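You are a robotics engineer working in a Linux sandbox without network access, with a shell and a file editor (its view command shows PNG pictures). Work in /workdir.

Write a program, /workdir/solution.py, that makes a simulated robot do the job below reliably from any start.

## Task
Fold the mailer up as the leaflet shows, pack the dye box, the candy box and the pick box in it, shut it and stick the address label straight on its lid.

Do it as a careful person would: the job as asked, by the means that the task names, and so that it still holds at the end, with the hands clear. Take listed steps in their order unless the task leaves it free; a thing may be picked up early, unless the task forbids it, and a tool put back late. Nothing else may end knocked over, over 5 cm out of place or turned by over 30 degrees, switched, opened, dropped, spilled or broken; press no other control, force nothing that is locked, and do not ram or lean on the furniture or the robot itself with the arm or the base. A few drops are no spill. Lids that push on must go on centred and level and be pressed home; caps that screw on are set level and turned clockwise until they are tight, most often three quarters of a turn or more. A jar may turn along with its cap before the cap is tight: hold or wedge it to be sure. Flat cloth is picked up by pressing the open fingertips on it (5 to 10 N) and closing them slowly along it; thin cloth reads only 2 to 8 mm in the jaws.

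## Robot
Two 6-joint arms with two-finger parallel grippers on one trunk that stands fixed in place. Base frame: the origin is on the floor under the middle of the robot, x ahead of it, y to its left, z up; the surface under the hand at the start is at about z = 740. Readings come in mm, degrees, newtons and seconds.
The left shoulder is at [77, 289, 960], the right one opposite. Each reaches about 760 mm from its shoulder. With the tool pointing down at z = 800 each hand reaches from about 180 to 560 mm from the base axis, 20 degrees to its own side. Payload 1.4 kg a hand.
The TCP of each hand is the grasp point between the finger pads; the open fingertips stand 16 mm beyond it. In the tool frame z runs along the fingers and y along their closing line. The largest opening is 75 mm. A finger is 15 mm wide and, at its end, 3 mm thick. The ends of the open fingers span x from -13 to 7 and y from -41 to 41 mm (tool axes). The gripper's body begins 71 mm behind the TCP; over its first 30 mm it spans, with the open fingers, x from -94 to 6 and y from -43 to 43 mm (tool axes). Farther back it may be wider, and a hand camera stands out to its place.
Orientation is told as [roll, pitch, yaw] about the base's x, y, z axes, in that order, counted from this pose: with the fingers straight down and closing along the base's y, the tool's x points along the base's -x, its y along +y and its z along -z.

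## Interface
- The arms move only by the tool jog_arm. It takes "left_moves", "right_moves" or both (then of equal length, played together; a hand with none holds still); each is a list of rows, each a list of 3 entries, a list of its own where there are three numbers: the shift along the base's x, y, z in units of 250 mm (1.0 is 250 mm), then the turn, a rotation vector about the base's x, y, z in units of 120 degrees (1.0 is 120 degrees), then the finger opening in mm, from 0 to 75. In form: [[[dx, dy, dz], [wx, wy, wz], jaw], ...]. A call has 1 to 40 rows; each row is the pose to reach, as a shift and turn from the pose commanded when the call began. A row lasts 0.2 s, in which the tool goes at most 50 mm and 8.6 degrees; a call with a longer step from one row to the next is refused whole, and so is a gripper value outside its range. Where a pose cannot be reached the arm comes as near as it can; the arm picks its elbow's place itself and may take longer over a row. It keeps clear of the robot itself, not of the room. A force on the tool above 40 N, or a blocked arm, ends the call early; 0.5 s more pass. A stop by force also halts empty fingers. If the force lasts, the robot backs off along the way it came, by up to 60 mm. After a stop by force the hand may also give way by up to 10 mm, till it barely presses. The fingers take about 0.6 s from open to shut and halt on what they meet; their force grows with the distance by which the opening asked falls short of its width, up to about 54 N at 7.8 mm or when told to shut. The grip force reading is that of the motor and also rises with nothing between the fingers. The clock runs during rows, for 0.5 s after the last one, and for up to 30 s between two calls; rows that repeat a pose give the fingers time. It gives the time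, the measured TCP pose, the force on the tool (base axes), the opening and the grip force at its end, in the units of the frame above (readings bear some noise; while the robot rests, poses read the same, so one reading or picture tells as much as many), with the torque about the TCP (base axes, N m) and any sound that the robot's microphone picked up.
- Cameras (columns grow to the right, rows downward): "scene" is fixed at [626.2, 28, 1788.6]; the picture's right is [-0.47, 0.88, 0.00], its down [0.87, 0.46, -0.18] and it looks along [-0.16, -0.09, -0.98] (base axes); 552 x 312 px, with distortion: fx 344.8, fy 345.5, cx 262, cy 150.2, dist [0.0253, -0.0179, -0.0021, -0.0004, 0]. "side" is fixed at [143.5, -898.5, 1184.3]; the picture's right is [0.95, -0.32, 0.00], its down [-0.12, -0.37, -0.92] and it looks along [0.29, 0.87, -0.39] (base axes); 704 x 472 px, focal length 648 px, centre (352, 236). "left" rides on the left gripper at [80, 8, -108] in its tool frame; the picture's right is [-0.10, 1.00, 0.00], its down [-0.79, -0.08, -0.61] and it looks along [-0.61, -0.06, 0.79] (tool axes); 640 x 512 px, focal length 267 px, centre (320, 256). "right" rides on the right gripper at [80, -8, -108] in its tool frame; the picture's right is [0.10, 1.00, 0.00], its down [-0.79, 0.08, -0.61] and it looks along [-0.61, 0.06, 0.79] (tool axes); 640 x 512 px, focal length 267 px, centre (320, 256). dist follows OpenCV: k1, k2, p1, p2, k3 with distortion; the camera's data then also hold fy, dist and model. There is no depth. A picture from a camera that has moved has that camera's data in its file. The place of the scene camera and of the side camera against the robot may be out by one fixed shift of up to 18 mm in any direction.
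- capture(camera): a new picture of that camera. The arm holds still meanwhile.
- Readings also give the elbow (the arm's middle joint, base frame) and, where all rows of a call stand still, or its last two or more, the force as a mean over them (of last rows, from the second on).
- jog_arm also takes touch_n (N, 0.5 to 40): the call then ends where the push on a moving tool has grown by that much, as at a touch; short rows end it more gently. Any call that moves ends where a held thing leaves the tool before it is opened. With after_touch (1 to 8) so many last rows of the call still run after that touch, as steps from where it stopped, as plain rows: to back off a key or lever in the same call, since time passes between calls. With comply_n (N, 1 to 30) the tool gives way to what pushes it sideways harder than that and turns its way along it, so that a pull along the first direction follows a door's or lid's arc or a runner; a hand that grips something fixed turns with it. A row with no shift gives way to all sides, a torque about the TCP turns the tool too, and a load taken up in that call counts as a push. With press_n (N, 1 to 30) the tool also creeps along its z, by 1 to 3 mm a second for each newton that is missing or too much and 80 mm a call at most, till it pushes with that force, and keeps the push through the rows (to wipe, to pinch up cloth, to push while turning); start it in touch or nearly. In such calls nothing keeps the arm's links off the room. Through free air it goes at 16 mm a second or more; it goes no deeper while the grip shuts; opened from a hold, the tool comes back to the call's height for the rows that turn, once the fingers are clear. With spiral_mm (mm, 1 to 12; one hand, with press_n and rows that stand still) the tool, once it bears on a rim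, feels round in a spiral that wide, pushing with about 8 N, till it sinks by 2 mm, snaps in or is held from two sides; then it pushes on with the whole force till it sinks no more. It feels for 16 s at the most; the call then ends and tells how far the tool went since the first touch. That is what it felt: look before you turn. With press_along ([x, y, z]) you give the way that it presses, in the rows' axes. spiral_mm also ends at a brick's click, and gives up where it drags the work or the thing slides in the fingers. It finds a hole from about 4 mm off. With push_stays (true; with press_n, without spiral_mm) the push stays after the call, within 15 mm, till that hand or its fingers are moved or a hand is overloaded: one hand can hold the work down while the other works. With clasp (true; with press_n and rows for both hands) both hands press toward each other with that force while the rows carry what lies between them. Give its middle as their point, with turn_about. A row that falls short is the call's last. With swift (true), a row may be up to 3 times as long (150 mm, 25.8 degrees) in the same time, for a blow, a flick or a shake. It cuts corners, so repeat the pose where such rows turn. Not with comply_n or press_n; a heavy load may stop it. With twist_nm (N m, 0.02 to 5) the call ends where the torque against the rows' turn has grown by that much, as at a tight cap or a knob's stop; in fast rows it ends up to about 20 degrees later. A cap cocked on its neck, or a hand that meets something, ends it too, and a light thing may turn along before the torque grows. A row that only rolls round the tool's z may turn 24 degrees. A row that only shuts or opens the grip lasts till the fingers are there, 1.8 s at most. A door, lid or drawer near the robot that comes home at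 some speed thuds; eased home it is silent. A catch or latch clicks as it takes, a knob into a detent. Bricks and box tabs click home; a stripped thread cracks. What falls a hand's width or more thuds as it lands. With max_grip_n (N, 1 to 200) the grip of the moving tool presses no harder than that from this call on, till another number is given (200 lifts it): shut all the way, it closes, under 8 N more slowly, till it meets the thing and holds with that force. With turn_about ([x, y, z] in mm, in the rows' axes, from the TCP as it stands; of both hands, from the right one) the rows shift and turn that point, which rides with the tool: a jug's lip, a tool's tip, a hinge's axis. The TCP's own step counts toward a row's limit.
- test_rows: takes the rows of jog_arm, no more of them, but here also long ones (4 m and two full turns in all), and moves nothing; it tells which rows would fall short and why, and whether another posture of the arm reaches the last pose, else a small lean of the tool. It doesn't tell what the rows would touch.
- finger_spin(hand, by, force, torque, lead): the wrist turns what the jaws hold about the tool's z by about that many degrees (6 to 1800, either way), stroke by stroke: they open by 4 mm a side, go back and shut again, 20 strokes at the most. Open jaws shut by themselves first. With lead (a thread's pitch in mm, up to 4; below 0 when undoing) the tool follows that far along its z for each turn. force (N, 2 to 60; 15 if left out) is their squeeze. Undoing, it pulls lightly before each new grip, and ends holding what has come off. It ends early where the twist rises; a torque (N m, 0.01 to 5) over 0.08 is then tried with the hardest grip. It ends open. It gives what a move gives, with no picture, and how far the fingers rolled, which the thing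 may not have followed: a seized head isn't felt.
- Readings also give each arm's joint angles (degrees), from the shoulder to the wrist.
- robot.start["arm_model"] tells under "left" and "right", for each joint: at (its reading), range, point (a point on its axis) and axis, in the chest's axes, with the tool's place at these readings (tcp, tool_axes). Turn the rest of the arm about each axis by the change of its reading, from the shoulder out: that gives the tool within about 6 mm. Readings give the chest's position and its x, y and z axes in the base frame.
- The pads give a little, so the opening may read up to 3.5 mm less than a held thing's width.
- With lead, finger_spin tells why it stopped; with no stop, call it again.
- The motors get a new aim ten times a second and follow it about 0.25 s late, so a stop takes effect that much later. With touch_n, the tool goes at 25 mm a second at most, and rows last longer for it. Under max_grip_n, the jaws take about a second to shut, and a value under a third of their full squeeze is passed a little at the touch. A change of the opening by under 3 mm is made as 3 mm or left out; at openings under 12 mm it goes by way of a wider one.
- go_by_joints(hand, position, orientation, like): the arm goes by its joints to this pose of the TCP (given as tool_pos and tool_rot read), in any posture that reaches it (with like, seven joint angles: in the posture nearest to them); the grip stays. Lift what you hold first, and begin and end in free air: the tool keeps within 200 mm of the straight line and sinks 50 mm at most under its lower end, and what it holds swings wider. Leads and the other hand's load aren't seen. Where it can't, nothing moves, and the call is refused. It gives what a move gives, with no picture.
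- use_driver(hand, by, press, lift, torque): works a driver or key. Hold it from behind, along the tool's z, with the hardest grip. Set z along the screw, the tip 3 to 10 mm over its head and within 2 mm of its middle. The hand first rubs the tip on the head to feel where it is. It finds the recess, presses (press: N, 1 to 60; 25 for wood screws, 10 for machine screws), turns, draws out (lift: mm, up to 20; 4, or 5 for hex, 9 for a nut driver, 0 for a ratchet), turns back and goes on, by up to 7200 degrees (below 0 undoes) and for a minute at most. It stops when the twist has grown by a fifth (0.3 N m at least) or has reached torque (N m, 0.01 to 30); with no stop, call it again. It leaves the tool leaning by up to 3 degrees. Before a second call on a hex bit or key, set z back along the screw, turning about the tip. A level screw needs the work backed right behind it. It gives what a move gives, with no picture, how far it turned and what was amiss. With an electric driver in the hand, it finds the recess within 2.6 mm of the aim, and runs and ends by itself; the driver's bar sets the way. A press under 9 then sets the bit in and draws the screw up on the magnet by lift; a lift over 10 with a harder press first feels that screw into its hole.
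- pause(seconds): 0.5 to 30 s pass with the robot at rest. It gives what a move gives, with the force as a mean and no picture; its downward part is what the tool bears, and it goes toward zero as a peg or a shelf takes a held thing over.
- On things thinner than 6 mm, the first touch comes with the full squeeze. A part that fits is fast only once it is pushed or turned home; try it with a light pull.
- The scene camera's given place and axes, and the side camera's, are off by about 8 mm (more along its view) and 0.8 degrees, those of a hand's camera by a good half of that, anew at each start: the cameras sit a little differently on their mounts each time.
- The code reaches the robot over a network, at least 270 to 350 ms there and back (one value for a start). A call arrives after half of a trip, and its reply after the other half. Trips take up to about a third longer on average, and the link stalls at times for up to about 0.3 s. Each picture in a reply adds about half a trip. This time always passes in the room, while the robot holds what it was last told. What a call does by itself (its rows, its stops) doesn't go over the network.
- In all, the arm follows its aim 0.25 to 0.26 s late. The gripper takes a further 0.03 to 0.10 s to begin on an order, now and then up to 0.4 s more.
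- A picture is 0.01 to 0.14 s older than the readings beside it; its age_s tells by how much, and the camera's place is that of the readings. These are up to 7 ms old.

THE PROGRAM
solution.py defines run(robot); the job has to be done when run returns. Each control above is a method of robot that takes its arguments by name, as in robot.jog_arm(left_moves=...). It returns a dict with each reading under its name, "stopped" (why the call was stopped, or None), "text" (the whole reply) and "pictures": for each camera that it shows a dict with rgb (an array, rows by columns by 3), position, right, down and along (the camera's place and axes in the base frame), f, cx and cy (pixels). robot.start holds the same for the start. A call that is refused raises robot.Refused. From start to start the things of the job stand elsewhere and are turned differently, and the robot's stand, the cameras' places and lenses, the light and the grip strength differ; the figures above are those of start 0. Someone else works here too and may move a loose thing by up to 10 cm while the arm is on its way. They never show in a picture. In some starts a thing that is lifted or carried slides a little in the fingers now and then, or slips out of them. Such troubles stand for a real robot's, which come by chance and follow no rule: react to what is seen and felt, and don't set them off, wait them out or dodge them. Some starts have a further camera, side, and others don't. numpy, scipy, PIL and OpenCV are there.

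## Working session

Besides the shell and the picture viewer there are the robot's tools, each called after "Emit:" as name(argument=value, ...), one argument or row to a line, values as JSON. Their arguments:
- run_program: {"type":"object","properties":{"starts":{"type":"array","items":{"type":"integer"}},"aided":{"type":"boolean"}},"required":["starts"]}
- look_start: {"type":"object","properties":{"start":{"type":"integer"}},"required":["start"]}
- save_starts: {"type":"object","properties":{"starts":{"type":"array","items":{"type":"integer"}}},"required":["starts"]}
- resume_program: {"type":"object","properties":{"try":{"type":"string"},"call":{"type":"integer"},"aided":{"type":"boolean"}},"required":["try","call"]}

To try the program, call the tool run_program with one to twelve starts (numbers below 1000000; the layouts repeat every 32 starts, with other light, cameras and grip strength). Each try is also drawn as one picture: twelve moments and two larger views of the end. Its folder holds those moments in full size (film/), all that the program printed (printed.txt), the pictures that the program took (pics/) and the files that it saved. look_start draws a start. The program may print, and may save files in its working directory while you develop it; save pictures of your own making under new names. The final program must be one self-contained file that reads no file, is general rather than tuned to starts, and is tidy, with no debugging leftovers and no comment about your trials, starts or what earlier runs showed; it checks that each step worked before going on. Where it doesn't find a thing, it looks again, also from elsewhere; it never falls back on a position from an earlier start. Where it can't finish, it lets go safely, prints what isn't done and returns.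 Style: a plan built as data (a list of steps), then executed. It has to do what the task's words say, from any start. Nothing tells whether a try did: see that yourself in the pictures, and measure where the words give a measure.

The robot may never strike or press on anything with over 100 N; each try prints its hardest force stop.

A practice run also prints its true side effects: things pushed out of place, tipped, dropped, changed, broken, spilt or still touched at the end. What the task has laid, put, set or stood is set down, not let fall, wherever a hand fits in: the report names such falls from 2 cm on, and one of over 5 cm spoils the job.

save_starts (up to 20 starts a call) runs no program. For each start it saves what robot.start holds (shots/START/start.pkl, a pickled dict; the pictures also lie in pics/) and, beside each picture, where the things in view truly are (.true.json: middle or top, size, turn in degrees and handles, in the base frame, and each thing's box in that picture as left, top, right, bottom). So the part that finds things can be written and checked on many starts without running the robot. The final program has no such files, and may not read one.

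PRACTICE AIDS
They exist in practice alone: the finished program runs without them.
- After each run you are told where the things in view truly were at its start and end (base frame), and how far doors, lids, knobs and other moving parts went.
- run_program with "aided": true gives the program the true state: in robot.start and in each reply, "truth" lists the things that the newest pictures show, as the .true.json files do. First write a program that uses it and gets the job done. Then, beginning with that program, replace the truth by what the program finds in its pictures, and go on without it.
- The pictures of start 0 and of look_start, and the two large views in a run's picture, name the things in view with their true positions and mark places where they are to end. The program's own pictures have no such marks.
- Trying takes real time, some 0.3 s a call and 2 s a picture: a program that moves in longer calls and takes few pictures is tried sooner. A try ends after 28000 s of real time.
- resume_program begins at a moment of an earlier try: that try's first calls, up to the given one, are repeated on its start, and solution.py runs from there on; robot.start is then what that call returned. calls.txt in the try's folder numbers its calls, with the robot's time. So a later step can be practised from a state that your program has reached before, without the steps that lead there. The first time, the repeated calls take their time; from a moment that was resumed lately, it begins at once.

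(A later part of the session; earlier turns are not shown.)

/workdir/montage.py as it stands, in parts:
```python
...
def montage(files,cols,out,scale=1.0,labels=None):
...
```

View /workdir/v/m.png

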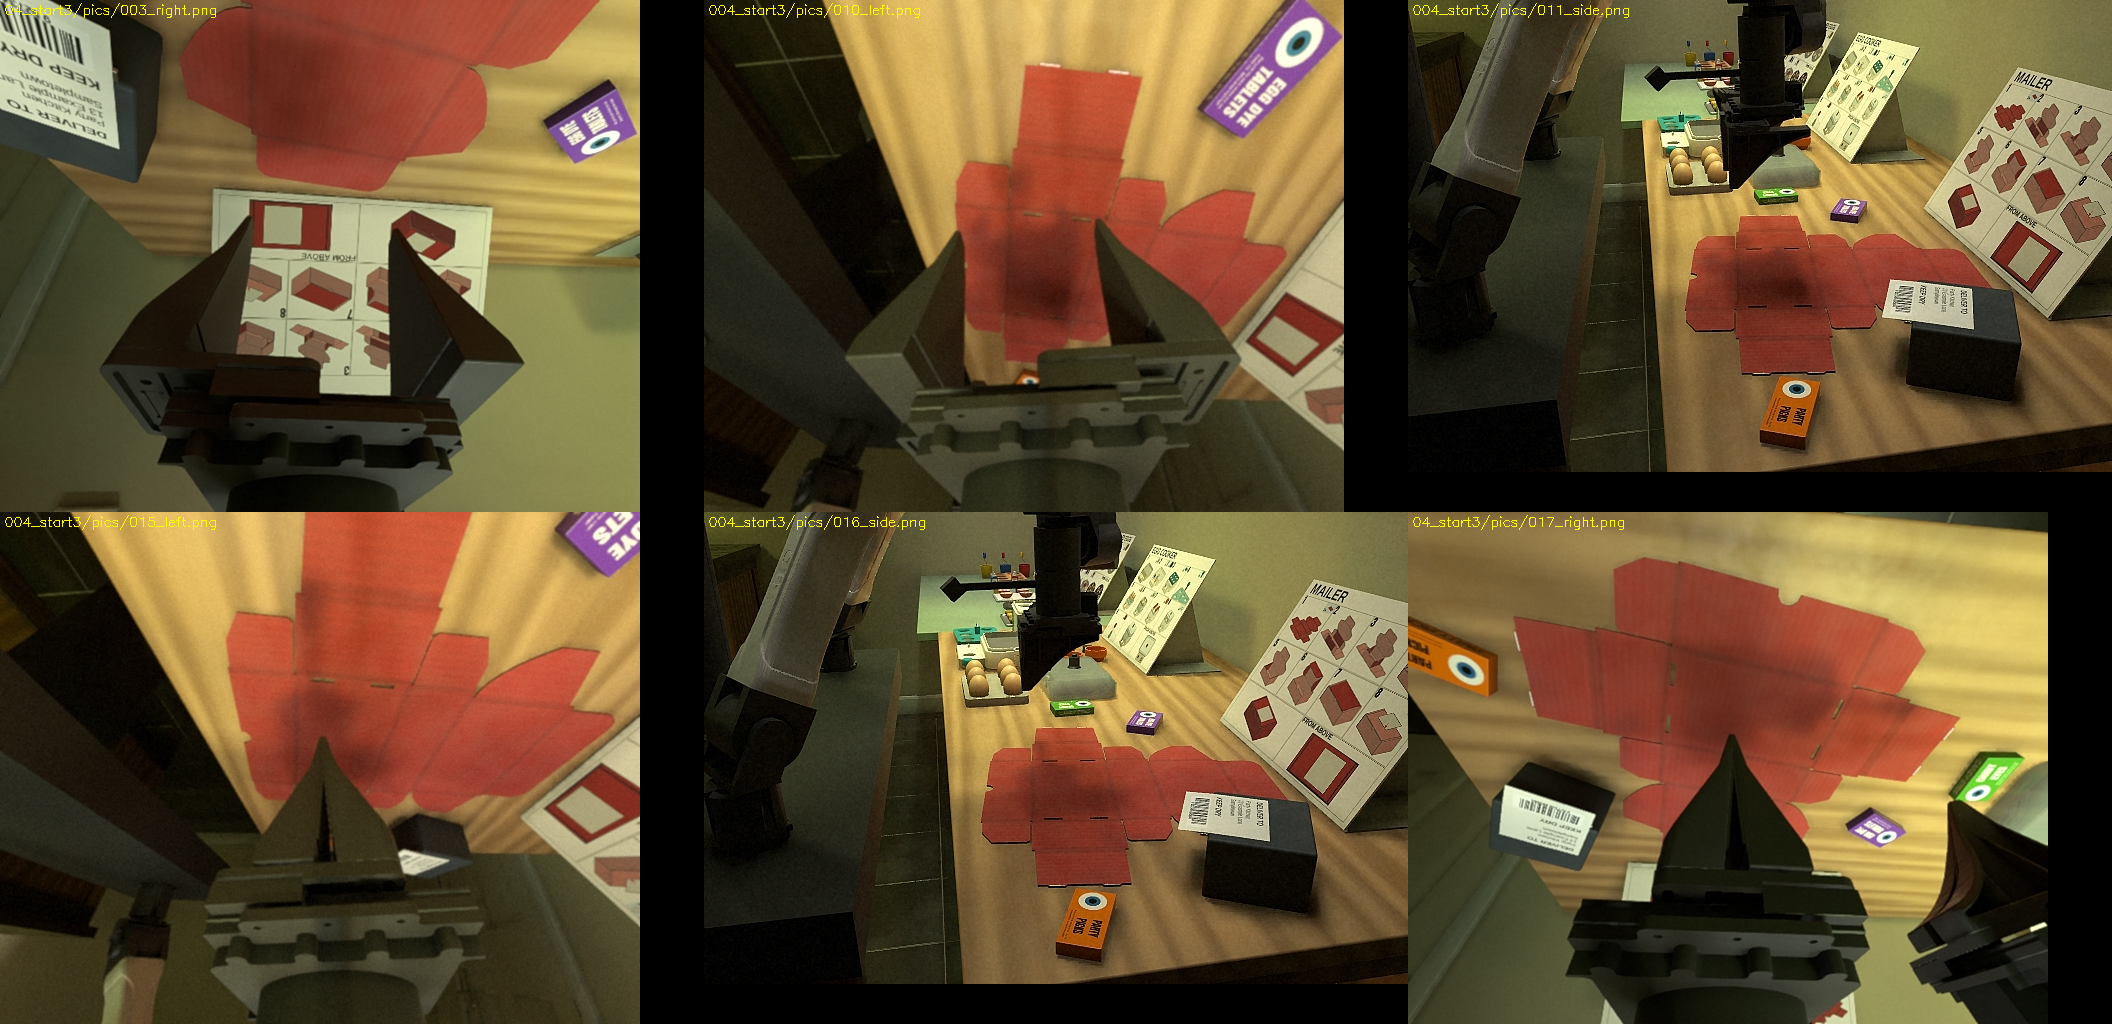

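```bash
cd /workdir; cat > lib.py <<'E'
"""development helpers (not part of the final program)"""
import numpy as np, time, os, pickle, json
from scipy.spatial.transform import Rotation as Rot
np.set_printoptions(precision=1,suppress=True,linewidth=200)
R0=np.diag([-1.,1,-1])
def rpy(r): return Rot.from_euler('xyz',r,degrees=True).as_matrix()@R0
def to_rpy(R): return Rot.from_matrix(R@R0).as_euler('xyz',degrees=True)
def rv(v): return Rot.from_rotvec(np.asarray(v,float),degrees=True).as_matrix()
def logR(R): return Rot.from_matrix(R).as_rotvec(degrees=True)
def Rz(a): return rv([0,0,a])
def A(*a): return np.array(a,float)
HANDS=('left','right')
class Dev:
    def __init__(s,robot):
        s.r=robot; s.last=robot.start; s.T={}; s.log=[]
        s.cmd={}; s.jaw={h:s.last[h+'_opening'] for h in HANDS}
        for h in HANDS: s.jaw[h]=min(75,s.jaw[h]); s.sync(h)
        s.note(s.last)
    def pos(s,h): return np.array(s.last[h+'_tool_pos'])
    def rot(s,h): return rpy(s.last[h+'_tool_rot'])
    def force(s,h): return np.array(s.last[h+'_contact_force'])
    def sync(s,h): s.cmd[h]=(s.pos(h),s.rot(h))
    def note(s,r):
        if 'left_tool_pos' in r: s.last=r
        s.fresh=set()
        for t in r.get('truth',[]) or []: s.T[t['name']]=t; s.fresh.add(t['name'])
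    def cap(s,c):
        r=s.r.capture(camera=c); s.note(r)
        p=dict(r['pictures'][c]); s.log.append(dict(cam=c,pic=p,read={k:v for k,v in s.last.items() if k not in('pictures','truth','text')},truth=r.get('truth')))
        return p
    def save(s): pickle.dump(s.log,open('log.pkl','wb'))
    def M(s):
        m=s.T['mailer']; return np.array(m['centre']),Rz(m['yaw'])
    def angles(s):
        o=[]
        for k,t in s.T.items():
            if 'now' in t and abs(t['now'])>0.6 and k in s.fresh:
                o.append(''.join(w[0] for w in k.split()[1:]).upper()+('w' if 'wing' in k else '')+'=%.0f'%t['now'])
        m=s.T.get('mailer',{})
        return 'M%s y%s t%s '%(m.get('centre'),m.get('yaw'),m.get('tilt'))+' '.join(sorted(o))
    def go(s,left=None,right=None,v=200,w=40,hold=0,tag=None,**kw):
        """each hand: list of (p,R,jaw) waypoints (None keeps); both lists are played together"""
        W={h:x for h,x in(('left',left),('right',right)) if x is not None}
        W={h:(x if isinstance(x,list) else [x]) for h,x in W.items()}
        n=max(len(x) for x in W.values()); rows={h:[] for h in W}
        cur={h:(*s.cmd[h],s.jaw[h]) for h in W}
        for i in range(n):
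            nx={}
            for h,x in W.items():
                q=tuple(x[min(i,len(x)-1)])+(None,None)
                nx[h]=(cur[h][0] if q[0] is None else np.asarray(q[0],float),cur[h][1] if q[1] is None else q[1],cur[h][2] if q[2] is None else q[2])
            k=int(np.ceil(max(max(np.linalg.norm(nx[h][0]-cur[h][0])/(v*.2),np.linalg.norm(logR(nx[h][1]@cur[h][1].T))/(w*.2),1e-6) for h in W)))
            for h in W:
                d=logR(nx[h][1]@cur[h][1].T)
                for j in range(1,k+1): rows[h].append((cur[h][0]+(nx[h][0]-cur[h][0])*j/k,rv(d*j/k)@cur[h][1],nx[h][2]))
            cur=nx
        for h in W: rows[h]+=[rows[h][-1]]*hold
        N=len(next(iter(rows.values())))
        for a in range(0,N,40):
            mv={h+'_moves':[[((p-s.cmd[h][0])/250).tolist(),(logR(R@s.cmd[h][1].T)/120).tolist(),float(j)] for p,R,j in rows[h][a:a+40]] for h in W}
            r=s.r.jog_arm(**mv,**kw); s.note(r)
            odd=[k+': '+str(r[k]) for k in r if not k.startswith(('left_','right_','chest','left joints','right joints')) and k not in('stopped','text','time','truth','pictures')]
            for h in W:
                p,R,j=rows[h][a:a+40][-1]; s.cmd[h]=(p,R); s.jaw[h]=j
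                if r['stopped'] or any('reach' in o for o in odd) or 'press_n' in kw or 'comply_n' in kw: s.sync(h)
            if r['stopped'] or odd: print('   !',r['stopped'],odd)
            if r['stopped']: break
        if tag is not None:
            print(tag,'t=%.0f'%r['time'],*['%s p%s e%s F%s o%.1f'%(h[0],s.pos(h),s.pos(h)-s.cmd[h][0],s.force(h),s.last[h+'_opening']) for h in W],'|',s.angles())
        return r
E
cat > solution.py <<'E'
import sys; sys.path.insert(0,'/workdir')
from lib import *
def run(robot):
    d=Dev(robot)
    d.go(right=[([330,-450,1030],rpy([0,0,-30])),([215,-690,1050],rpy([0,0,-18]),0)],left=([300,330,1000],rpy([0,0,0])),tag='a')
    for yaw,j in((-18,0),(-63,0),(-108,0),(-108,75),(-153,75)):
        d.go(right=(None,rpy([0,0,yaw]),j),hold=4,tag='b'); d.cap('side')
    d.save()
E
```

```text
(no output)
```

Emit:
run_program(
  starts=[0],
)

```text
start 0: the program ran to its end; ended at 17 s after 11 calls; force stops 0; side effects: none; picture: runs/005_start0/film.png
truly, at the start (base frame, mm): mailer middle [522.0, -44.0, 741.0], turned 79.0 degrees; dye box middle [301.0, 245.0, 748.0], turned -142.0 degrees; mailer inside top [518.0, -43.0, 743.0], turned 79.0 degrees; candy box middle [424.0, 231.0, 748.0], turned 67.0 degrees; pick box middle [357.0, -392.0, 748.0], turned 43.0 degrees; address label middle [571.0, -367.0, 815.0], turned -100.0 degrees; mailer left back ear middle [407.0, -150.0, 741.0], turned to 0.0 degrees (shut 90.0, open 0.0); mailer left lid wing middle [316.0, -124.0, 741.0], turned to 0.0 degrees (shut 90.0, open 0.0); mailer right lid wing middle [362.0, 108.0, 741.0], turned to 0.0 degrees (shut 90.0, open 0.0); mailer left outer wall middle [495.0, -180.0, 741.0], turned to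 -0.0 degrees (shut 90.0, open 0.0); mailer left wall top middle [488.0, -218.0, 741.0], turned to 0.0 degrees (shut 90.0, open 0.0); mailer left inner wall middle [481.0, -255.0, 741.0], turned to 0.0 degrees (shut 90.0, open 0.0); mailer back wall middle [430.0, -26.0, 741.0], turned to -0.0 degrees (shut 90.0, open 0.0); mailer lid middle [339.0, -8.0, 741.0], turned to -0.0 degrees (shut 90.0, open 0.0); mailer tuck flap middle [252.0, 9.0, 741.0], turned to -0.0 degrees (shut 90.0, open 0.0); mailer right back ear middle [455.0, 98.0, 741.0], turned to 0.0 degrees (shut 90.0, open 0.0)
truly, at the end (base frame, mm): mailer middle [522.0, -44.0, 741.0], turned 79.0 degrees; dye box middle [301.0, 245.0, 748.0], turned -142.0 degrees; mailer inside top [518.0, -43.0, 743.0], turned 79.0 degrees; candy box middle [424.0, 231.0, 748.0], turned 67.0 degrees; pick box middle [357.0, -392.0, 748.0], turned 43.0 degrees; address label middle [571.0, -367.0, 815.0], turned -100.0 degrees; fresh egg middle [318.0, 356.0, 772.0], turned -90.0 degrees; fresh egg middle [318.0, 418.0, 772.0], turned -90.0 degrees; fresh egg middle [390.0, 356.0, 772.0], turned -90.0 degrees; fresh egg middle [390.0, 418.0, 772.0], turned -90.0 degrees; pulp tray middle [354.0, 418.0, 749.0], turned -90.0 degrees; fresh egg middle [318.0, 480.0, 772.0], turned -90.0 degrees; fresh egg middle [390.0, 480.0, 772.0], turned -90.0 degrees; rack handle middle [307.0, 555.0, 762.0], turned -90.0 degrees; water beaker middle [432.0, 538.0, 773.0], turned -90.0 degrees; cooker lid middle [537.0, 428.0, 778.0], turned -88.0 degrees
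truly, parts that move: mailer left back ear turns from 90 (shut) to 0 (open) degrees: 0 at the start, 0 to 0 on the way, 0 at the end; mailer left lid wing turns from 90 (shut) to 0 (open) degrees: 0 at the start, 0 to 0 on the way, 0 at the end; mailer right lid wing turns from 90 (shut) to 0 (open) degrees: 0 at the start, 0 to 0 on the way, 0 at the end; mailer left outer wall turns from 90 (shut) to 0 (open) degrees: -0 at the start, -0 to -0 on the way, -0 at the end; mailer left wall top turns from 90 (shut) to 0 (open) degrees: 0 at the start, 0 to 0 on the way, 0 at the end; mailer left inner wall turns from 90 (shut) to 0 (open) degrees: 0 at the start, 0 to 0 on the way, 0 at the end; mailer back wall turns from 90 (shut) to 0 (open) degrees: -0 at the start, -0 to -0 on the way, -0 at the end; mailer lid turns from 90 (shut) to 0 (open) degrees: -0 at the start, -0 to -0 on the way, -0 at the end
   ! None ['right hand out of reach, approached as far as the arm can: row 8 (row 8: joint 4 at its end (1 is at the shoulder); short by 19.0 mm and 2.0 degrees)']
a t=2 l p[299.5 328.1 999.4] e[0. 0. 0.] F[ 1.8  0.4 -1.2] o75.1 r p[ 331.4 -434.7 1023.2] e[0. 0. 0.] F[-2.6  1.7 -2.3] o75.1 | MNone yNone tNone 
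   ! None ['right hand out of reach, approached as far as the arm can: row 2 (row 2: joint 4 at its end (1 is at the shoulder); short by 2.0 mm and 5.0 degrees)']
b t=4 r p[ 331.4 -433.7 1021.8] e[0. 0. 0.] F[-1.9  0.9 -0.9] o0.0 | MNone yNone tNone 
b t=7 r p[ 329.  -432.1 1021.8] e[-2.4  1.6  0. ] F[ 4.2 -1.9  1.9] o0.0 | MNone yNone tNone 
b t=10 r p[ 329.2 -431.9 1021.6] e[-2.2  1.8 -0.2] F[ 2.7 -2.1  2.1] o0.0 | MNone yNone tNone 
b t=13 r p[ 329.2 -432.6 1021.8] e[-2.2  1.1  0. ] F[0.9 0.2 1.8] o75.1 | MNone yNone tNone 
b t=17 r p[ 328.5 -433.8 1021.3] e[-2.9 -0.1 -0.5] F[ 2.6 -2.4  1.8] o75.1 | MNone yNone tNone
```

```bash
cd /workdir; cat > kin.py <<'E'
from lib import *
def zero_model(m):
    at=np.array(m['at']);P=np.array(m['point'],float);Ax=np.array(m['axis'],float)
    tcp=np.array(m['tcp'],float);R=np.array(m['tool_axes']).T
    for i in range(7):
        if not Ax[i].any(): continue
        Q=rv(-at[i]*Ax[i]/np.linalg.norm(Ax[i]))
        P[i+1:]=(P[i+1:]-P[i])@Q.T+P[i];Ax[i+1:]=Ax[i+1:]@Q.T;tcp=Q@(tcp-P[i])+P[i];R=Q@R
    return P,Ax,tcp,R
if __name__=='__main__':
    np.set_printoptions(precision=3)
    for h in HANDS:
        Z=[zero_model(pickle.load(open(f'shots/{s}/start.pkl','rb'))['arm_model'][h]) for s in range(32)]
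        for k in range(4): print(np.mean([z[k] for z in Z],0), np.std([z[k] for z in Z],0).max())
E
python3 kin.py
```

```text
[[ 60.    300.    -40.9  ]
 [ 80.003 299.974  -0.   ]
 [ 80.003 299.974  -0.   ]
 [ 79.999 299.977 263.996]
 [ 20.001 299.982 508.995]
 [-19.504 300.001 582.995]
 [ 19.995 264.708 582.987]] 0.07915414664661294
[[ 0.  0. -1.]
 [ 0.  1.  0.]
 [ 0.  0.  0.]
 [ 0.  1.  0.]
 [ 0.  1.  0.]
 [-1.  0.  0.]
 [-0.  1. -0.]] 9.455968012057356e-05
[ 63.983 133.703 582.989] 0.07602671491105002
[[ 1. -0.  0.]
 [ 0. -0. -1.]
 [ 0.  1.  0.]] 0.0001216693224374529
[[  60.    -300.     -40.9  ]
 [  80.004 -299.978   -0.   ]
 [  80.004 -299.978   -0.   ]
 [  80.003 -299.974  264.   ]
 [  20.    -299.987  508.991]
 [ -19.496 -300.004  582.996]
 [  19.99  -264.71   583.   ]] 0.07267899894337698
[[ 0.  0.  1.]
 [ 0.  1.  0.]
 [ 0.  0.  0.]
 [ 0.  1. -0.]
 [ 0.  1.  0.]
 [ 1. -0.  0.]
 [ 0.  1. -0.]] 8.783706757970723e-05
[  63.992 -133.713  583.   ] 0.07779092935591815
[[ 1.  0.  0.]
 [-0. -0.  1.]
 [ 0. -1. -0.]] 0.0001282592205806093
```

```bash
cd /workdir; cat > kin.py <<'E'
from lib import *
SIDE={'left':1,'right':-1}
LIM=np.array([[-148,173],[-88,118],[2,175],[-88,88],[2,178],[-118,118]],float)
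def chain(h):
    s=SIDE[h]
    P=np.array([[60,300*s,960],[80,300*s,960],[80,300*s,1224],[20,300*s,1469],[20,300*s,1543],[20,300*s,1543]],float)
    Ax=np.array([[0,0,-s],[0,1,0],[0,1,0],[0,1,0],[-s,0,0],[0,1,0]],float)
    return P,Ax,A(64,133.7*s,1543),np.array([[1,0,0],[0,0,-s],[0,s,0]],float)
def fk(h,q,full=False):
    P,Ax,p,R=chain(h); Q=np.eye(3);t=np.zeros(3);pts=[];ax=[]
    for i in range(6):
        pts.append(Q@P[i]+t);ax.append(Q@Ax[i])
        r=rv(Ax[i]*q[i]); t=t+Q@(P[i]-r@P[i]);Q=Q@r
    return (Q@p+t,Q@R,np.array(pts),np.array(ax)) if full else (Q@p+t,Q@R)
def ik(h,p,R):
    s=SIDE[h];W=p-166.3*R[:,2]-44*R[:,0]-A(60,300*s,960)
    az=np.arctan2(W[1],W[0]);e=A(np.cos(az),np.sin(az),0);n=A(-e[1],e[0],0)
    z=R[:,2];q5=np.degrees(np.arccos(np.clip(-s*z@n,-1,1)))
    pitch=np.arctan2(z@e,z[2])%(2*np.pi)
    r=W@e-20-74*np.sin(pitch);u=W[2]-74*np.cos(pitch);D=np.hypot(r,u);L1,L2=264,np.hypot(60,245)
    c=(D*D-L1*L1-L2*L2)/(2*L1*L2)
    if abs(c)>1: return None
    b=np.arccos(c);q2=np.arctan2(r,u)-np.arctan2(L2*np.sin(b),L1+L2*np.cos(b));q3=b+np.arctan2(60,245)
    x0=e*np.cos(pitch)-A(0,0,np.sin(pitch))
    q6=-s*np.degrees(np.arctan2(np.cross(x0,R[:,0])@z,x0@R[:,0]))
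    return A(-s*np.degrees(az),np.degrees(q2),np.degrees(q3),np.degrees(pitch-q2-q3),q5,q6)
def margin(h,p,R):
    q=ik(h,np.asarray(p,float),R)
    if q is None: return -99
    return min((q-LIM[:,0]).min(),(LIM[:,1]-q).min(),q[2]-22)
def joints(r,h): return np.delete(np.array(r[h+'_joint angles']),2)
if __name__=='__main__':
    for s in (0,7,13):
        d=pickle.load(open(f'shots/{s}/start.pkl','rb'))
        for h in HANDS:
            q=joints(d,h);p,R=fk(h,q);print(p-d[h+'_tool_pos'],to_rpy(R)-d[h+'_tool_rot'],ik(h,p,R)-q)
    for pitch in (30,15,0,-15,-30,-45,-60,-75,-90):
        for z in (756,830,900):
            ok=[r for r in range(0,900,10) if margin('right',A(60+r,-300,z),rpy([0,pitch,0]))>2]
            print(pitch,z,(ok[0],ok[-1]) if ok else None,end=' | ')
        print()
E
python3 kin.py
```

```text
[-0.3 -0.   0.2] [-0.  0. -0.] [-0. -0.  0.  0.  0. -0.]
[-0.3  0.3  0.4] [ 0. -0.  0.] [-0. -0.  0.  0.  0.  0.]
[-0.3 -0.  -0.2] [-0.   0.1 -0. ] [ 0.  0. -0.  0.  0.  0.]
[-0.3 -0.2  0. ] [-0.1  0.  -0. ] [-0.  0.  0. -0.  0. -0.]
[ 0.   0.2 -0.2] [ 0.  -0.1  0. ] [ 0.  0.  0. -0.  0.  0.]
[ 0.1 -0.2 -0.2] [-0.  0. -0.] [ 0. -0.  0. -0.  0.  0.]
30 756 (0, 350) | 30 830 (0, 320) | 30 900 (0, 250) | 
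15 756 (10, 420) | 15 830 (0, 400) | 15 900 (0, 350) | 
0 756 (70, 480) | 0 830 (0, 470) | 0 900 (0, 440) | 
-15 756 (130, 550) | -15 830 (10, 540) | -15 900 (20, 520) | 
-30 756 (200, 610) | -30 830 (80, 600) | -30 900 (50, 580) | 
-45 756 (260, 670) | -45 830 (220, 660) | -45 900 (120, 650) | 
-60 756 (330, 710) | -60 830 (300, 710) | -60 900 (190, 710) | 
-75 756 (470, 740) | -75 830 (390, 750) | -75 900 (330, 750) | 
-90 756 (590, 740) | -90 830 (560, 760) | -90 900 (480, 770) | 
```

```bash
cd /workdir; cat > solution.py <<'E'
import sys; sys.path.insert(0,'/workdir')
from kin import *
def run(robot):
    d=Dev(robot)
    c,Q=d.M()
    for h in HANDS:
        s=SIDE[h]; o='right' if h=='left' else 'left'
        d.go(**{o:([300,-s*330,950],rpy([0,0,0]),0),h:([330,s*150,950],rpy([0,0,0]),0)})
        for p,r in (([330,100,950],[0,0,0]),([380,100,900],[0,15,0]),([330,200,850],[0,10,-60]),([400,60,900],[0,0,-90]),([450,150,860],[0,0,0]),([520,60,880],[0,-20,-30]),([300,20,830],[0,15,-30]),([400,150,800],[0,0,-90]),([420,200,830],[-30,0,-90]),([330,100,830],[20,0,30]),([480,250,900],[0,0,-120])):
            p=A(p[0],s*p[1],p[2]);R=rpy([s*r[0],r[1],s*r[2]])
            if margin(h,p,R)<2: print('skip',p,r);continue
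            d.go(**{h:(p,R,0)},hold=2,tag='v'); d.cap(h)
        d.go(**{h:([300,s*330,950],rpy([0,0,0]),0)})
    d.cap('scene');d.cap('side')
    p=c+Q@A(60,0,0)
    d.go(right=([p[0],p[1],790],rpy([0,0,0])))
    for z in range(775,730,-3): d.go(right=([p[0],p[1],z],),hold=2,tag='z%d'%z)
    d.cap('right');d.cap('side')
    d.go(right=([p[0],p[1],790],),tag='up')
    for tn in (2,5):
        r=d.go(right=([p[0],p[1],735],),touch_n=tn,tag='touch')
        d.go(right=(None,),hold=3,tag='hold')
        d.go(right=(d.cmd['right'][0]+A(0,0,30),),hold=1,tag='up30')
    d.save()
E
```

```text
(no output)
```

Emit:
run_program(
  starts=[28],
  aided=true,
)

```text
start 28: the program ran to its end; ended at 113 s after 67 calls; force stops 0; side effects: none; picture: runs/006_start28/film.png
truly, at the start (base frame, mm): mailer middle [398.0, -48.0, 741.0], turned -91.0 degrees; dye box middle [297.0, 176.0, 748.0], turned -103.0 degrees; mailer inside top [402.0, -48.0, 743.0], turned -91.0 degrees; candy box middle [419.0, 259.0, 748.0], turned -114.0 degrees; pick box middle [312.0, -389.0, 748.0], turned 175.0 degrees; address label middle [557.0, -285.0, 815.0], turned -121.0 degrees; mailer left front ear middle [308.0, 79.0, 741.0], turned to -0.0 degrees (shut 90.0, open 0.0); mailer right front ear middle [303.0, -173.0, 741.0], turned to -0.0 degrees (shut 90.0, open 0.0); mailer right outer wall middle [396.0, -187.0, 741.0], turned to -0.0 degrees (shut 90.0, open 0.0); mailer right wall top middle [395.0, -225.0, 741.0], turned to 0.0 degrees (shut 90.0, open 0.0); mailer left wall top middle [401.0, 128.0, 741.0], turned to 0.0 degrees (shut 90.0, open 0.0); mailer left outer wall middle [400.0, 90.0, 741.0], turned to -0.0 degrees (shut 90.0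, open 0.0); mailer right inner wall middle [395.0, -263.0, 741.0], turned to 0.0 degrees (shut 90.0, open 0.0); mailer left inner wall middle [402.0, 166.0, 741.0], turned to 0.0 degrees (shut 90.0, open 0.0); mailer right back ear middle [489.0, -176.0, 741.0], turned to 0.0 degrees (shut 90.0, open 0.0); mailer front wall middle [304.0, -47.0, 741.0], turned to 0.0 degrees (shut 90.0, open 0.0)
truly, at the end (base frame, mm): mailer middle [398.0, -48.0, 741.0], turned -91.0 degrees; dye box middle [297.0, 176.0, 748.0], turned -103.0 degrees; mailer inside top [402.0, -48.0, 743.0], turned -91.0 degrees; candy box middle [419.0, 259.0, 748.0], turned -114.0 degrees; pick box middle [312.0, -389.0, 748.0], turned 175.0 degrees; address label middle [557.0, -285.0, 815.0], turned -121.0 degrees; mailer right outer wall middle [396.0, -187.0, 742.0], turned to 0.0 degrees (shut 90.0, open 0.0); mailer right back ear middle [489.0, -176.0, 742.0], turned to 0.0 degrees (shut 90.0, open 0.0); mailer right front ear middle [303.0, -173.0, 742.0], turned to 0.0 degrees (shut 90.0, open 0.0); mailer back wall middle [492.0, -50.0, 742.0], turned to 0.0 degrees (shut 90.0, open 0.0); mailer right wall top middle [395.0, -225.0, 742.0], turned to -0.0 degrees (shut 90.0, open 0.0); mailer front wall middle [304.0, -47.0, 742.0], turned to 0.0 degrees (shut 90.0, open 0.0); mailer right inner wall middle [395.0, -263.0, 742.0], turned to -0.0 degrees (shut 90.0, open 0.0); fresh egg middle [318.0, 356.0, 772.0], turned -90.0 degrees; mailer right lid wing middle [583.0, -170.0, 742.0], turned to 0.0 degrees (shut 90.0, open 0.0); fresh egg middle [318.0, 418.0, 772.0], turned -90.0 degrees
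truly, parts that move: mailer left front ear turns from 90 (shut) to 0 (open) degrees: -0 at the start, -0 to -0 on the way, -0 at the end; mailer right front ear turns from 90 (shut) to 0 (open) degrees: -0 at the start, -0 to -0 on the way, 0 at the end; mailer right outer wall turns from 90 (shut) to 0 (open) degrees: -0 at the start, -0 to -0 on the way, 0 at the end; mailer right wall top turns from 90 (shut) to 0 (open) degrees: 0 at the start, 0 to 0 on the way, -0 at the end; mailer left wall top turns from 90 (shut) to 0 (open) degrees: 0 at the start, 0 to 0 on the way, 0 at the end; mailer left outer wall turns from 90 (shut) to 0 (open) degrees: -0 at the start, -0 to -0 on the way, -0 at the end; mailer right inner wall turns from 90 (shut) to 0 (open) degrees: 0 at the start, 0 to 0 on the way, -0 at the end; mailer left inner wall turns from 90 (shut) to 0 (open) degrees: 0 at the start, 0 to 0 on the way, 0 at the end
| M[398.0, -48.0, 741.0] y-91.0 t0 
z757 t=88 r p[ 396.5 -106.3  759.8] e[-0.5  1.7  2.8] F[-1.4 -0.8  1.5] o0.0 | M[398.0, -48.0, 741.0] y-91.0 t0 
z754 t=90 r p[ 396.2 -106.1  759. ] e[-0.8  1.9  5. ] F[-1.9 -0.5  9.4] o0.0 | M[398.0, -48.0, 741.0] y-91.0 t0 
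z751 t=91 r p[ 396.2 -106.2  758.2] e[-0.8  1.8  7.2] F[-2.  -0.8 14. ] o0.0 | M[398.0, -48.0, 741.0] y-91.0 t0 
z748 t=92 r p[ 396.  -106.3  757.7] e[-1.   1.7  9.7] F[-0.5 -1.5 17.9] o0.0 | M[398.0, -48.0, 741.0] y-91.0 t0 
z745 t=94 r p[ 395.  -106.5  756.6] e[-2.   1.5 11.6] F[ 1.5  0.3 22.8] o0.0 | M[398.0, -48.0, 741.0] y-91.0 t0 
z742 t=95 r p[ 393.3 -106.8  755.8] e[-3.7  1.2 13.8] F[ 1.3  0.1 26.8] o0.0 | M[398.0, -48.0, 741.0] y-91.0 t0 
z739 t=97 r p[ 392.4 -107.   754.5] e[-4.6  1.  15.5] F[ 1.9 -0.4 29.7] o0.0 | M[398.0, -48.0, 741.0] y-91.0 t0 
z736 t=98 r p[ 391.4 -107.4  752.5] e[-5.6  0.6 16.5] F[ 2.5 -1.1 29.9] o0.0 | M[398.0, -48.0, 741.0] y-91.0 t0 
z733 t=100 r p[ 390.5 -107.3  750.9] e[-6.5  0.7 17.9] F[ 2.8  0.  34.4] o0.0 | M[398.0, -48.0, 741.0] y-91.0 t0 
up t=102 r p[ 398.2 -106.5  787. ] e[ 1.2  1.5 -3. ] F[ 0.4 -0.6 -1.9] o0.0 | M[398.0, -48.0, 741.0] y-91.0 t0 
   ! stopped in row 1 (right hand): the force on the tool changed by as much as was asked; the commanded pose now lies on the row's line, as far along as the tool got ["stopped in row 1 (right hand): the force on the tool changed by as much as was asked; the commanded pose now lies on the row's line, as far along as the tool got"]
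touch t=103 r p[ 395.  -107.1  783. ] e[0. 0. 0.] F[ 0.6 -0.9 -2.7] o0.0 | M[398.0, -48.0, 741.0] y-91.0 t0 
hold t=105 r p[ 395.1 -107.4  783.2] e[ 0.1 -0.3  0.2] F[ 3.1  0.9 -1.9] o0.0 | M[398.0, -48.0, 741.0] y-91.0 t0 
up30 t=106 r p[ 397.  -107.6  812.4] e[ 2.  -0.5 -0.6] F[-0.2  0.3 -2.5] o0.0 | M[398.0, -48.0, 741.0] y-91.0 t0 
   ! stopped in row 2 (right hand): the force on the tool changed by as much as was asked; the commanded pose now lies on the row's line, as far along as the tool got ["stopped in row 2 (right hand): the force on the tool changed by as much as was asked; the commanded pose now lies on the row's line, as far along as the tool got"]
touch t=110 r p[ 396.2 -108.1  760. ] e[0. 0. 0.] F[5.  1.8 1.4] o0.0 | M[398.0, -48.0, 741.0] y-91.0 t0 
hold t=111 r p[ 396.7 -108.9  760.2] e[ 0.5 -0.8  0.2] F[0.2 1.  0.4] o0.0 | M[398.0, -48.0, 741.0] y-91.0 t0 
up30 t=113 r p[ 398.4 -108.3  787.1] e[ 2.2 -0.2 -2.9] F[ 0.2 -0.3 -2.1] o0.0 | M[398.0, -48.0, 741.0] y-91.0 t0
```

```bash
cd /workdir; grep -c . runs/006_start28/printed.txt; grep -E "^(v|skip)" runs/006_start28/printed.txt | cut -c1-80 | head -24; cat > rect.py <<'E'
from kin import *
import cv2
def camR(p): return np.array([p['right'],p['down'],p['along']],float)
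def project(p,X):
    c=(np.asarray(X,float)-p['position'])@camR(p).T
    x=c[...,0]/c[...,2];y=c[...,1]/c[...,2]
    if 'dist' in p:
        k1,k2,p1,p2,k3=p['dist'][:5];r=x*x+y*y;g=1+r*(k1+r*(k2+r*k3))
        x,y=x*g+2*p1*x*y+p2*(r+2*x*x),y*g+p1*(r+2*y*y)+2*p2*x*y
    return np.stack([p['f']*x+p['cx'],p.get('fy',p['f'])*y+p['cy']],-1)
def rectify(p,c,Q,u=(-280,280),v=(-160,340),s=1.,z=743):
    U,V=np.meshgrid(np.arange(u[0],u[1],1/s),np.arange(v[1],v[0],-1/s))
    X=np.stack([U,V,0*U],-1)@Q.T+[c[0],c[1],z]
    m=project(p,X).astype(np.float32)
    m[((X-p['position'])@p['along'])<=0]=-9
    return cv2.remap(p['rgb'][...,::-1],m[...,0],m[...,1],cv2.INTER_CUBIC)
if __name__=='__main__':
    from montage import montage
    L=pickle.load(open('runs/006_start28/log.pkl','rb'))
    ims=[rectify(l['pic'],A(398,-48,741),Rz(-91),s=.55) for l in L[:24]]
    montage(ims,6,'v/m.png')
E
python3 rect.py
```

```text
46
v t=3 l p[330.3  99.  950.6] e[ 0.3 -1.   0.6] F[-3.7  1.6 -1.6] o0.0 | M[398.0,
skip [380. 100. 900.] [0, 15, 0]
v t=7 l p[328.6 198.  850.5] e[-1.4 -2.   0.5] F[-0.1  0.4  2. ] o0.0 | M[398.0,
v t=9 l p[401.1  59.5 901.5] e[ 1.1 -0.5  1.5] F[-4.9  4.4  0.3] o0.0 | M[398.0,
v t=13 l p[449.3 152.4 862.2] e[-0.7  2.4  2.2] F[-0.3  0.6  1.9] o0.0 | M[398.0
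v t=16 l p[519.   60.5 881.8] e[-1.   0.5  1.8] F[-7.6  3.4 -0.9] o0.0 | M[398.0
v t=19 l p[302.4  20.7 830. ] e[2.4 0.7 0. ] F[-0.9  1.3  0.9] o0.0 | M[398.0, -
v t=22 l p[398.4 151.1 799.1] e[-1.6  1.1 -0.9] F[ 4.4 -2.  -1.5] o0.0 | M[398.0
skip [420. 200. 830.] [-30, 0, -90]
v t=27 l p[331.4 100.7 828.3] e[ 1.4  0.7 -1.7] F[ 1.4 -1.2 -2.4] o0.0 | M[398.0
v t=33 l p[482.4 250.7 900.9] e[2.4 0.7 0.9] F[-2.   0.1  0.3] o0.0 | M[398.0, -
v t=41 r p[329.7 -98.5 951.2] e[-0.3  1.5  1.2] F[-4.9 -2.6 -0.9] o0.0 | M[398.0
skip [ 380. -100.  900.] [0, 15, 0]
v t=44 r p[ 327.9 -197.3  851.5] e[-2.1  2.7  1.5] F[-0.5  0.4  0.6] o0.0 | M[39
v t=47 r p[400.8 -59.5 900. ] e[0.8 0.5 0. ] F[-2.2 -1.9 -0.8] o0.0 | M[398.0, -
v t=51 r p[ 449.4 -152.6  862.7] e[-0.6 -2.6  2.7] F[-0.7  0.4  1.1] o0.0 | M[39
v t=54 r p[518.3 -59.7 882.1] e[-1.7  0.3  2.1] F[-5.5 -2.8 -0.1] o0.0 | M[398.0
v t=57 r p[301.6 -18.3 831.8] e[1.6 1.7 1.8] F[0.6 0.5 1.3] o0.0 | M[398.0, -48.
v t=60 r p[ 398.9 -151.5  800.4] e[-1.1 -1.5  0.4] F[ 3.6  1.9 -1.7] o0.0 | M[39
skip [ 420. -200.  830.] [-30, 0, -90]
v t=65 r p[ 331.5 -100.6  827. ] e[ 1.5 -0.6 -3. ] F[ 4.4  2.  -1. ] o0.0 | M[39
v t=70 r p[ 480.  -251.6  898.8] e[ 0.  -1.6 -1.2] F[-2.1 -0.3 -1.1] o0.0 | M[39
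```

View /workdir/v/m.png

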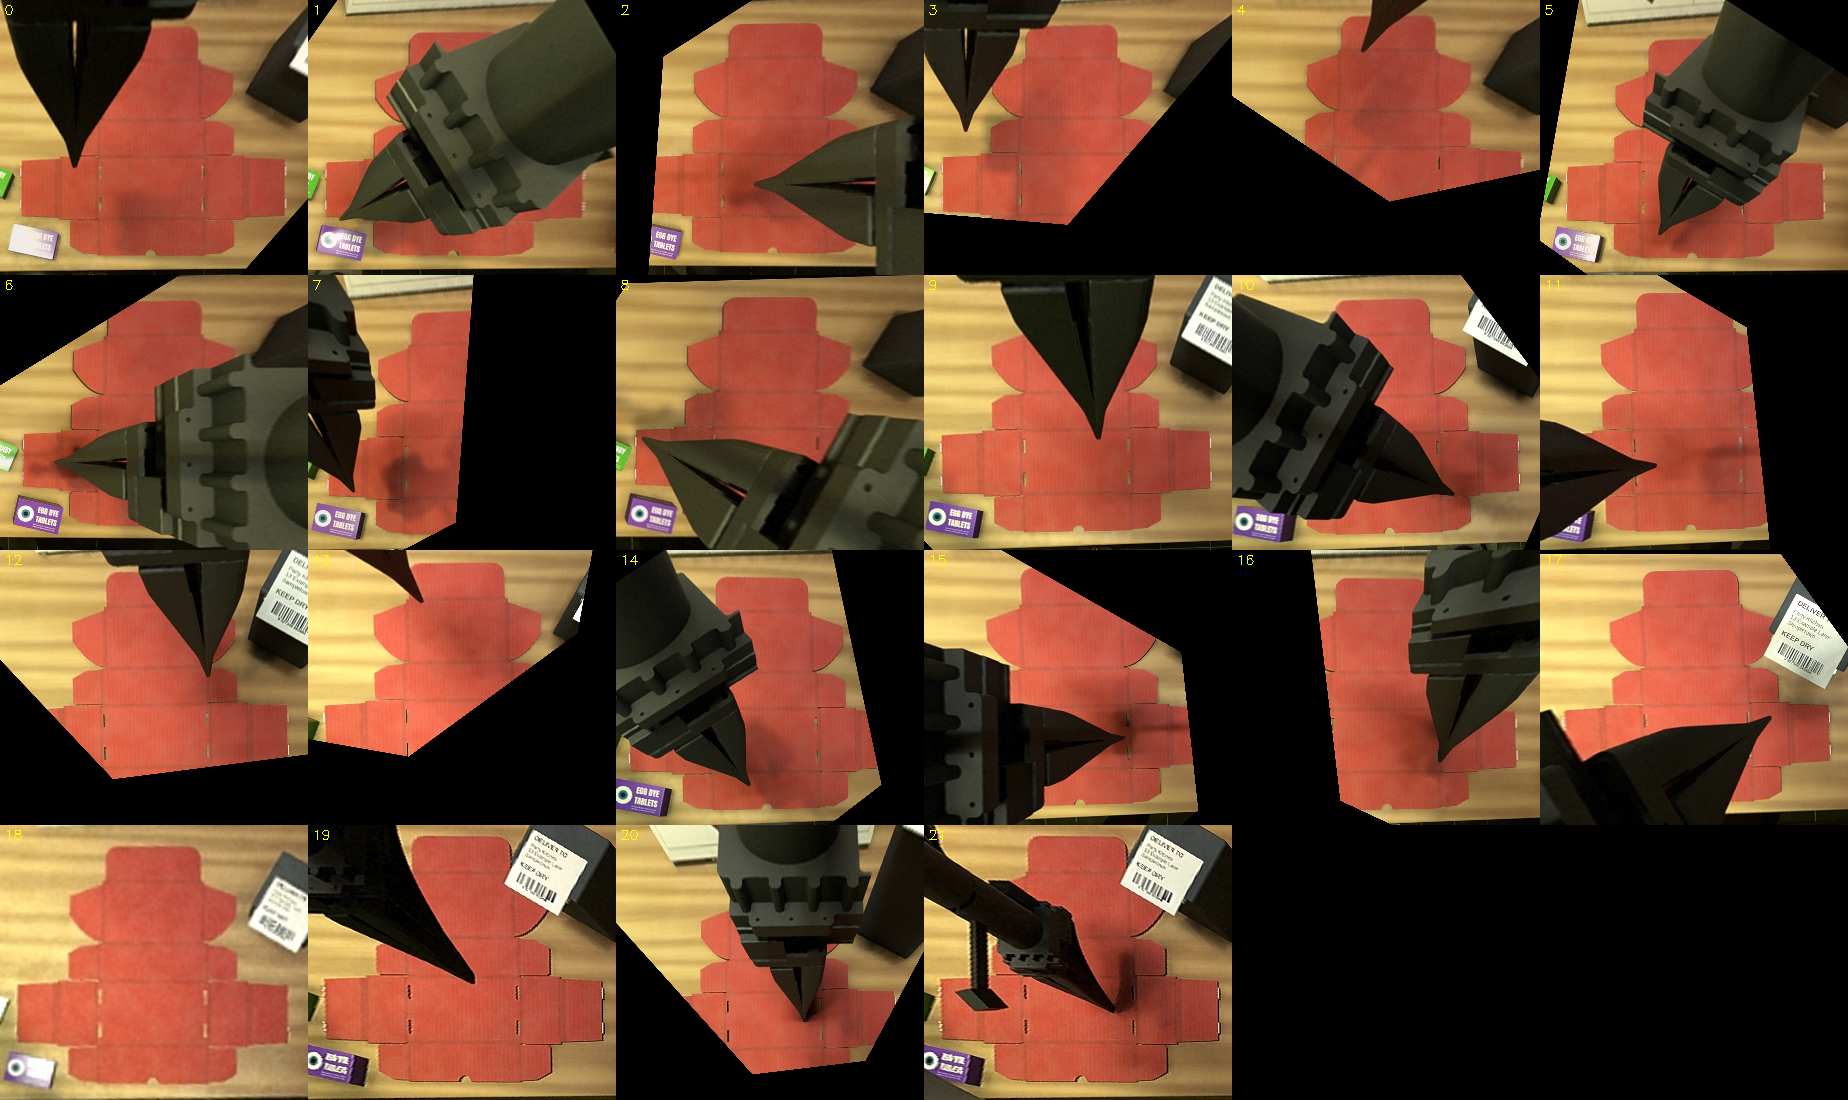

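```bash
cd /workdir; cat > comp.py <<'E'
from rect import *
L=pickle.load(open('runs/006_start28/log.pkl','rb'))
c,Q=A(398,-48,741),Rz(-91)
def red(im):
    f=im.astype(np.float32)+8; return np.clip((np.log(f[...,2]/f[...,1])-.35)/.45,0,1)
S=3
ref=rectify(L[18]['pic'],c,Q,s=1); rr=red(ref)
st=[]
for i,l in enumerate(L[:18]):
    if i in(1,5): continue
    im=rectify(l['pic'],c,Q,s=1); m=cv2.erode((im[...,2]>110).astype(np.uint8),np.ones((3,3)));m=cv2.erode(cv2.morphologyEx(m,cv2.MORPH_CLOSE,np.ones((7,7))),np.ones((9,9)))
    H=np.eye(3,dtype=np.float32)
    try:
        for g in(31,15,5): cc,H=cv2.findTransformECC(rr,red(im),H,cv2.MOTION_HOMOGRAPHY,(3,60,1e-5),m,g)
    except Exception as e: print(i,'x');continue
    print(i,round(cc,3),end='; ')
    if cc<.97: continue
    K=np.diag([S,S,1.]);HH=K@H@np.linalg.inv(K)
    big=rectify(l['pic'],c,Q,s=S);w=cv2.warpPerspective(big,HH,big.shape[1::-1],flags=cv2.INTER_CUBIC|cv2.WARP_INVERSE_MAP).astype(np.float32)
    mm=cv2.warpPerspective(cv2.resize(m,big.shape[1::-1]),HH,big.shape[1::-1],flags=cv2.WARP_INVERSE_MAP)
    w[mm==0]=np.nan;st.append(w.astype(np.float16))
M=np.nan_to_num(np.nanmean(np.array(st),0,dtype=np.float32)).clip(0,255).astype(np.uint8)
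cv2.imwrite('v/blank.png',M)
g=M.copy()
g=np.clip((g.astype(float)-cv2.GaussianBlur(g,(0,0),5))*2+g,0,255).astype(np.uint8)
for u in range(-280,281,20):
    for v in range(-160,341,20): cv2.circle(g,((u+280)*S,(340-v)*S),2 if (u%100 or v%100) else 4,(255,0,0),-1)
cv2.imwrite('v/m.png',g[:,700:])
E
python3 comp.py 2>/dev/null
```

```text
0 0.993; 2 0.992; 3 0.993; 4 0.995; 6 0.985; 7 0.988; 8 0.994; 9 0.994; 10 0.994; 11 0.993; 12 0.994; 13 0.995; 14 0.991; 15 0.993; 16 0.993; 17 0.994; 
```

View /workdir/v/m.png

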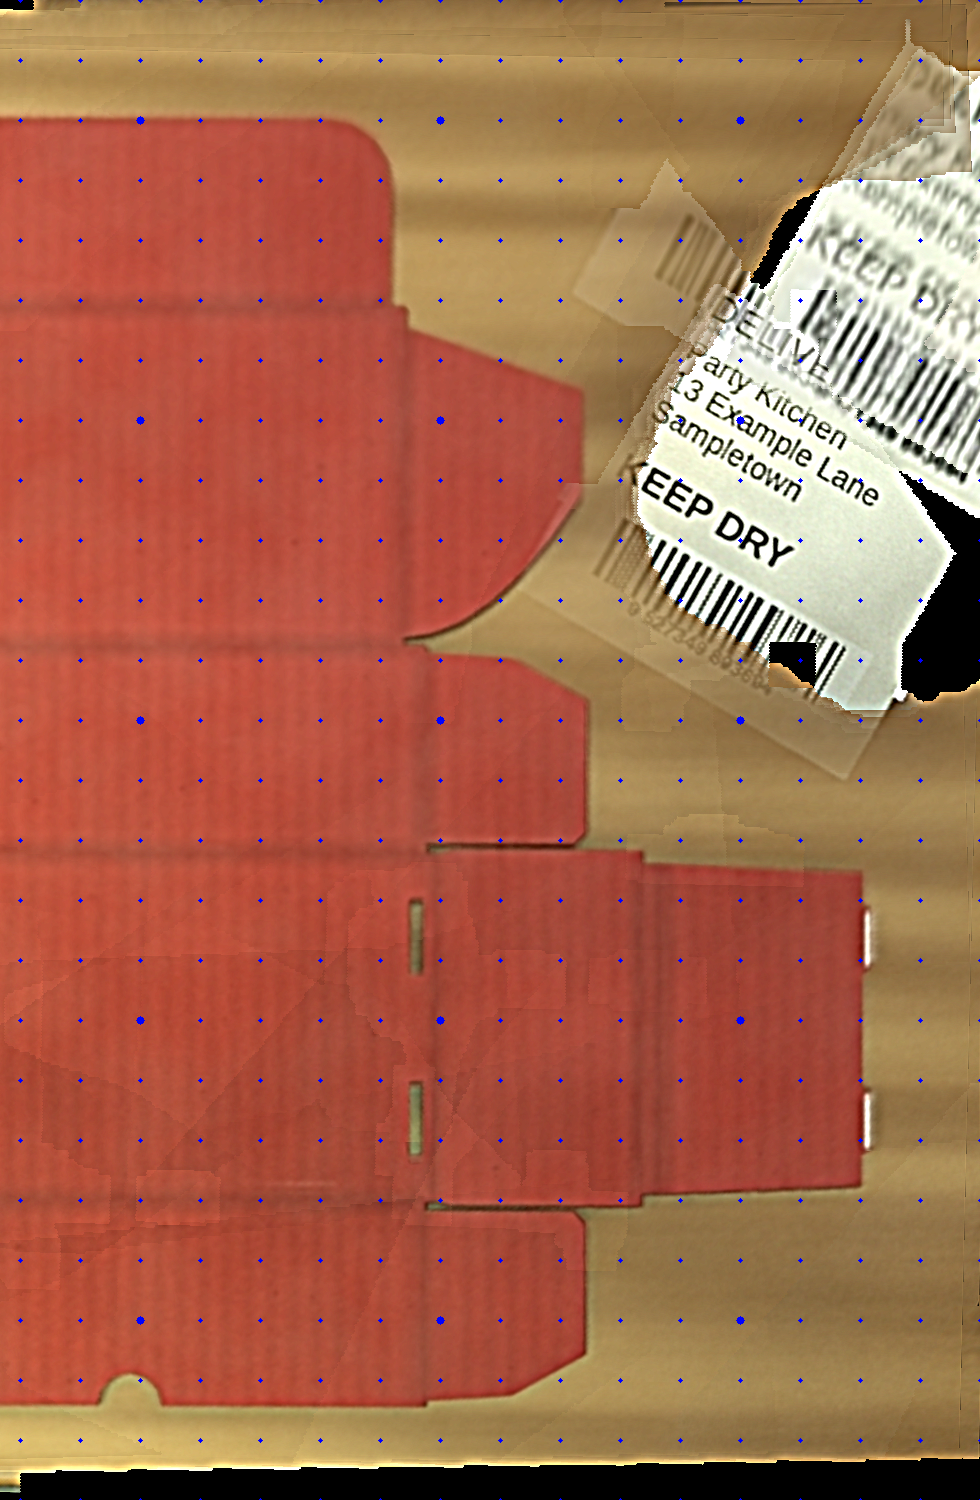

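```bash
cd /workdir; cat > solution.py <<'E'
import sys; sys.path.insert(0,'/workdir')
from kin import *
def run(robot):
    d=Dev(robot)
    S=robot.start['pictures']['side']
    d.go(left=([300,330,950],rpy([0,0,0]),0),right=([330,-330,960],rpy([0,-20,0]),0))
    p=S['position']+300*S['along']
    z=S['right']; 
    d.go(right=([480,-450,1020],rpy([0,-50,-20]),0),tag='x')
    for ang,j in((0,0),(45,0),(90,0),(90,75)):
        x=np.cos(np.radians(ang))*S['down']+np.sin(np.radians(ang))*-S['along']
        R=np.array([x,np.cross(z,x),z]).T
        q=p+z*110
        print(q,ik('right',q,R))
        d.go(right=(q,R,j),hold=4,tag='b'); d.cap('side')
    d.save()
E
python3 - <<'E'
from kin import *
for s in range(32):
    S=pickle.load(open(f'shots/{s}/start.pkl','rb'))['pictures']['side']
    z=S['right'];ms=[]
    for ang in(0,45,90):
        x=np.cos(np.radians(ang))*S['down']+np.sin(np.radians(ang))*-S['along'];R=np.array([x,np.cross(z,x),z]).T
        ms.append(margin('right',S['position']+300*S['along']+z*110,R))
    if min(ms)>0: print(s,S['position'],S['f'],np.array(ms))
E
```

```text
0 [ 143.5 -898.5 1184.3] 648.4 [38.7 38.6  5. ]
2 [   8.  -909.4 1191.2] 648.4 [34.4 37.   4.6]
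3 [ 257.2 -845.8 1153.7] 623.3 [39.3 32.5  5.4]
6 [  78.7 -781.6 1192.1] 648.4 [28.6 22.8  4.5]
7 [ 288.7 -930.8 1099.3] 648.4 [38.3 32.1 11. ]
8 [ 304.2 -915.6 1203.4] 648.4 [41.3 43.8  4.5]
9 [  39.2 -858.7 1147.5] 648.4 [36.3 30.5  6.8]
10 [  94.2 -858.8 1080.9] 648.4 [29.1 22.4 11.8]
11 [  40.6 -909.7 1181.6] 582.4 [34.4 36.9  4.5]
14 [ 202.5 -998.6 1144.1] 648.4 [33.3 35.3  7.9]
15 [  60.8 -830.9 1085.6] 617.2 [29.4 23.6 12.4]
20 [ 269.6 -997.5 1059.6] 610.4 [39.9 33.7 15.5]
22 [   5.7 -873.1 1075.8] 648.4 [31.  24.7 14.2]
24 [ 156.5 -884.1 1152.2] 630.2 [34.2 31.2  7.2]
25 [ 282.6 -870.2 1146.7] 554.1 [34.7 33.4  7.2]
26 [  17.4 -841.2 1233.6] 609.4 [38.5 31.7  1.7]
29 [ 206.2 -880.1 1080.7] 635.4 [27.  20.9  9.6]
```

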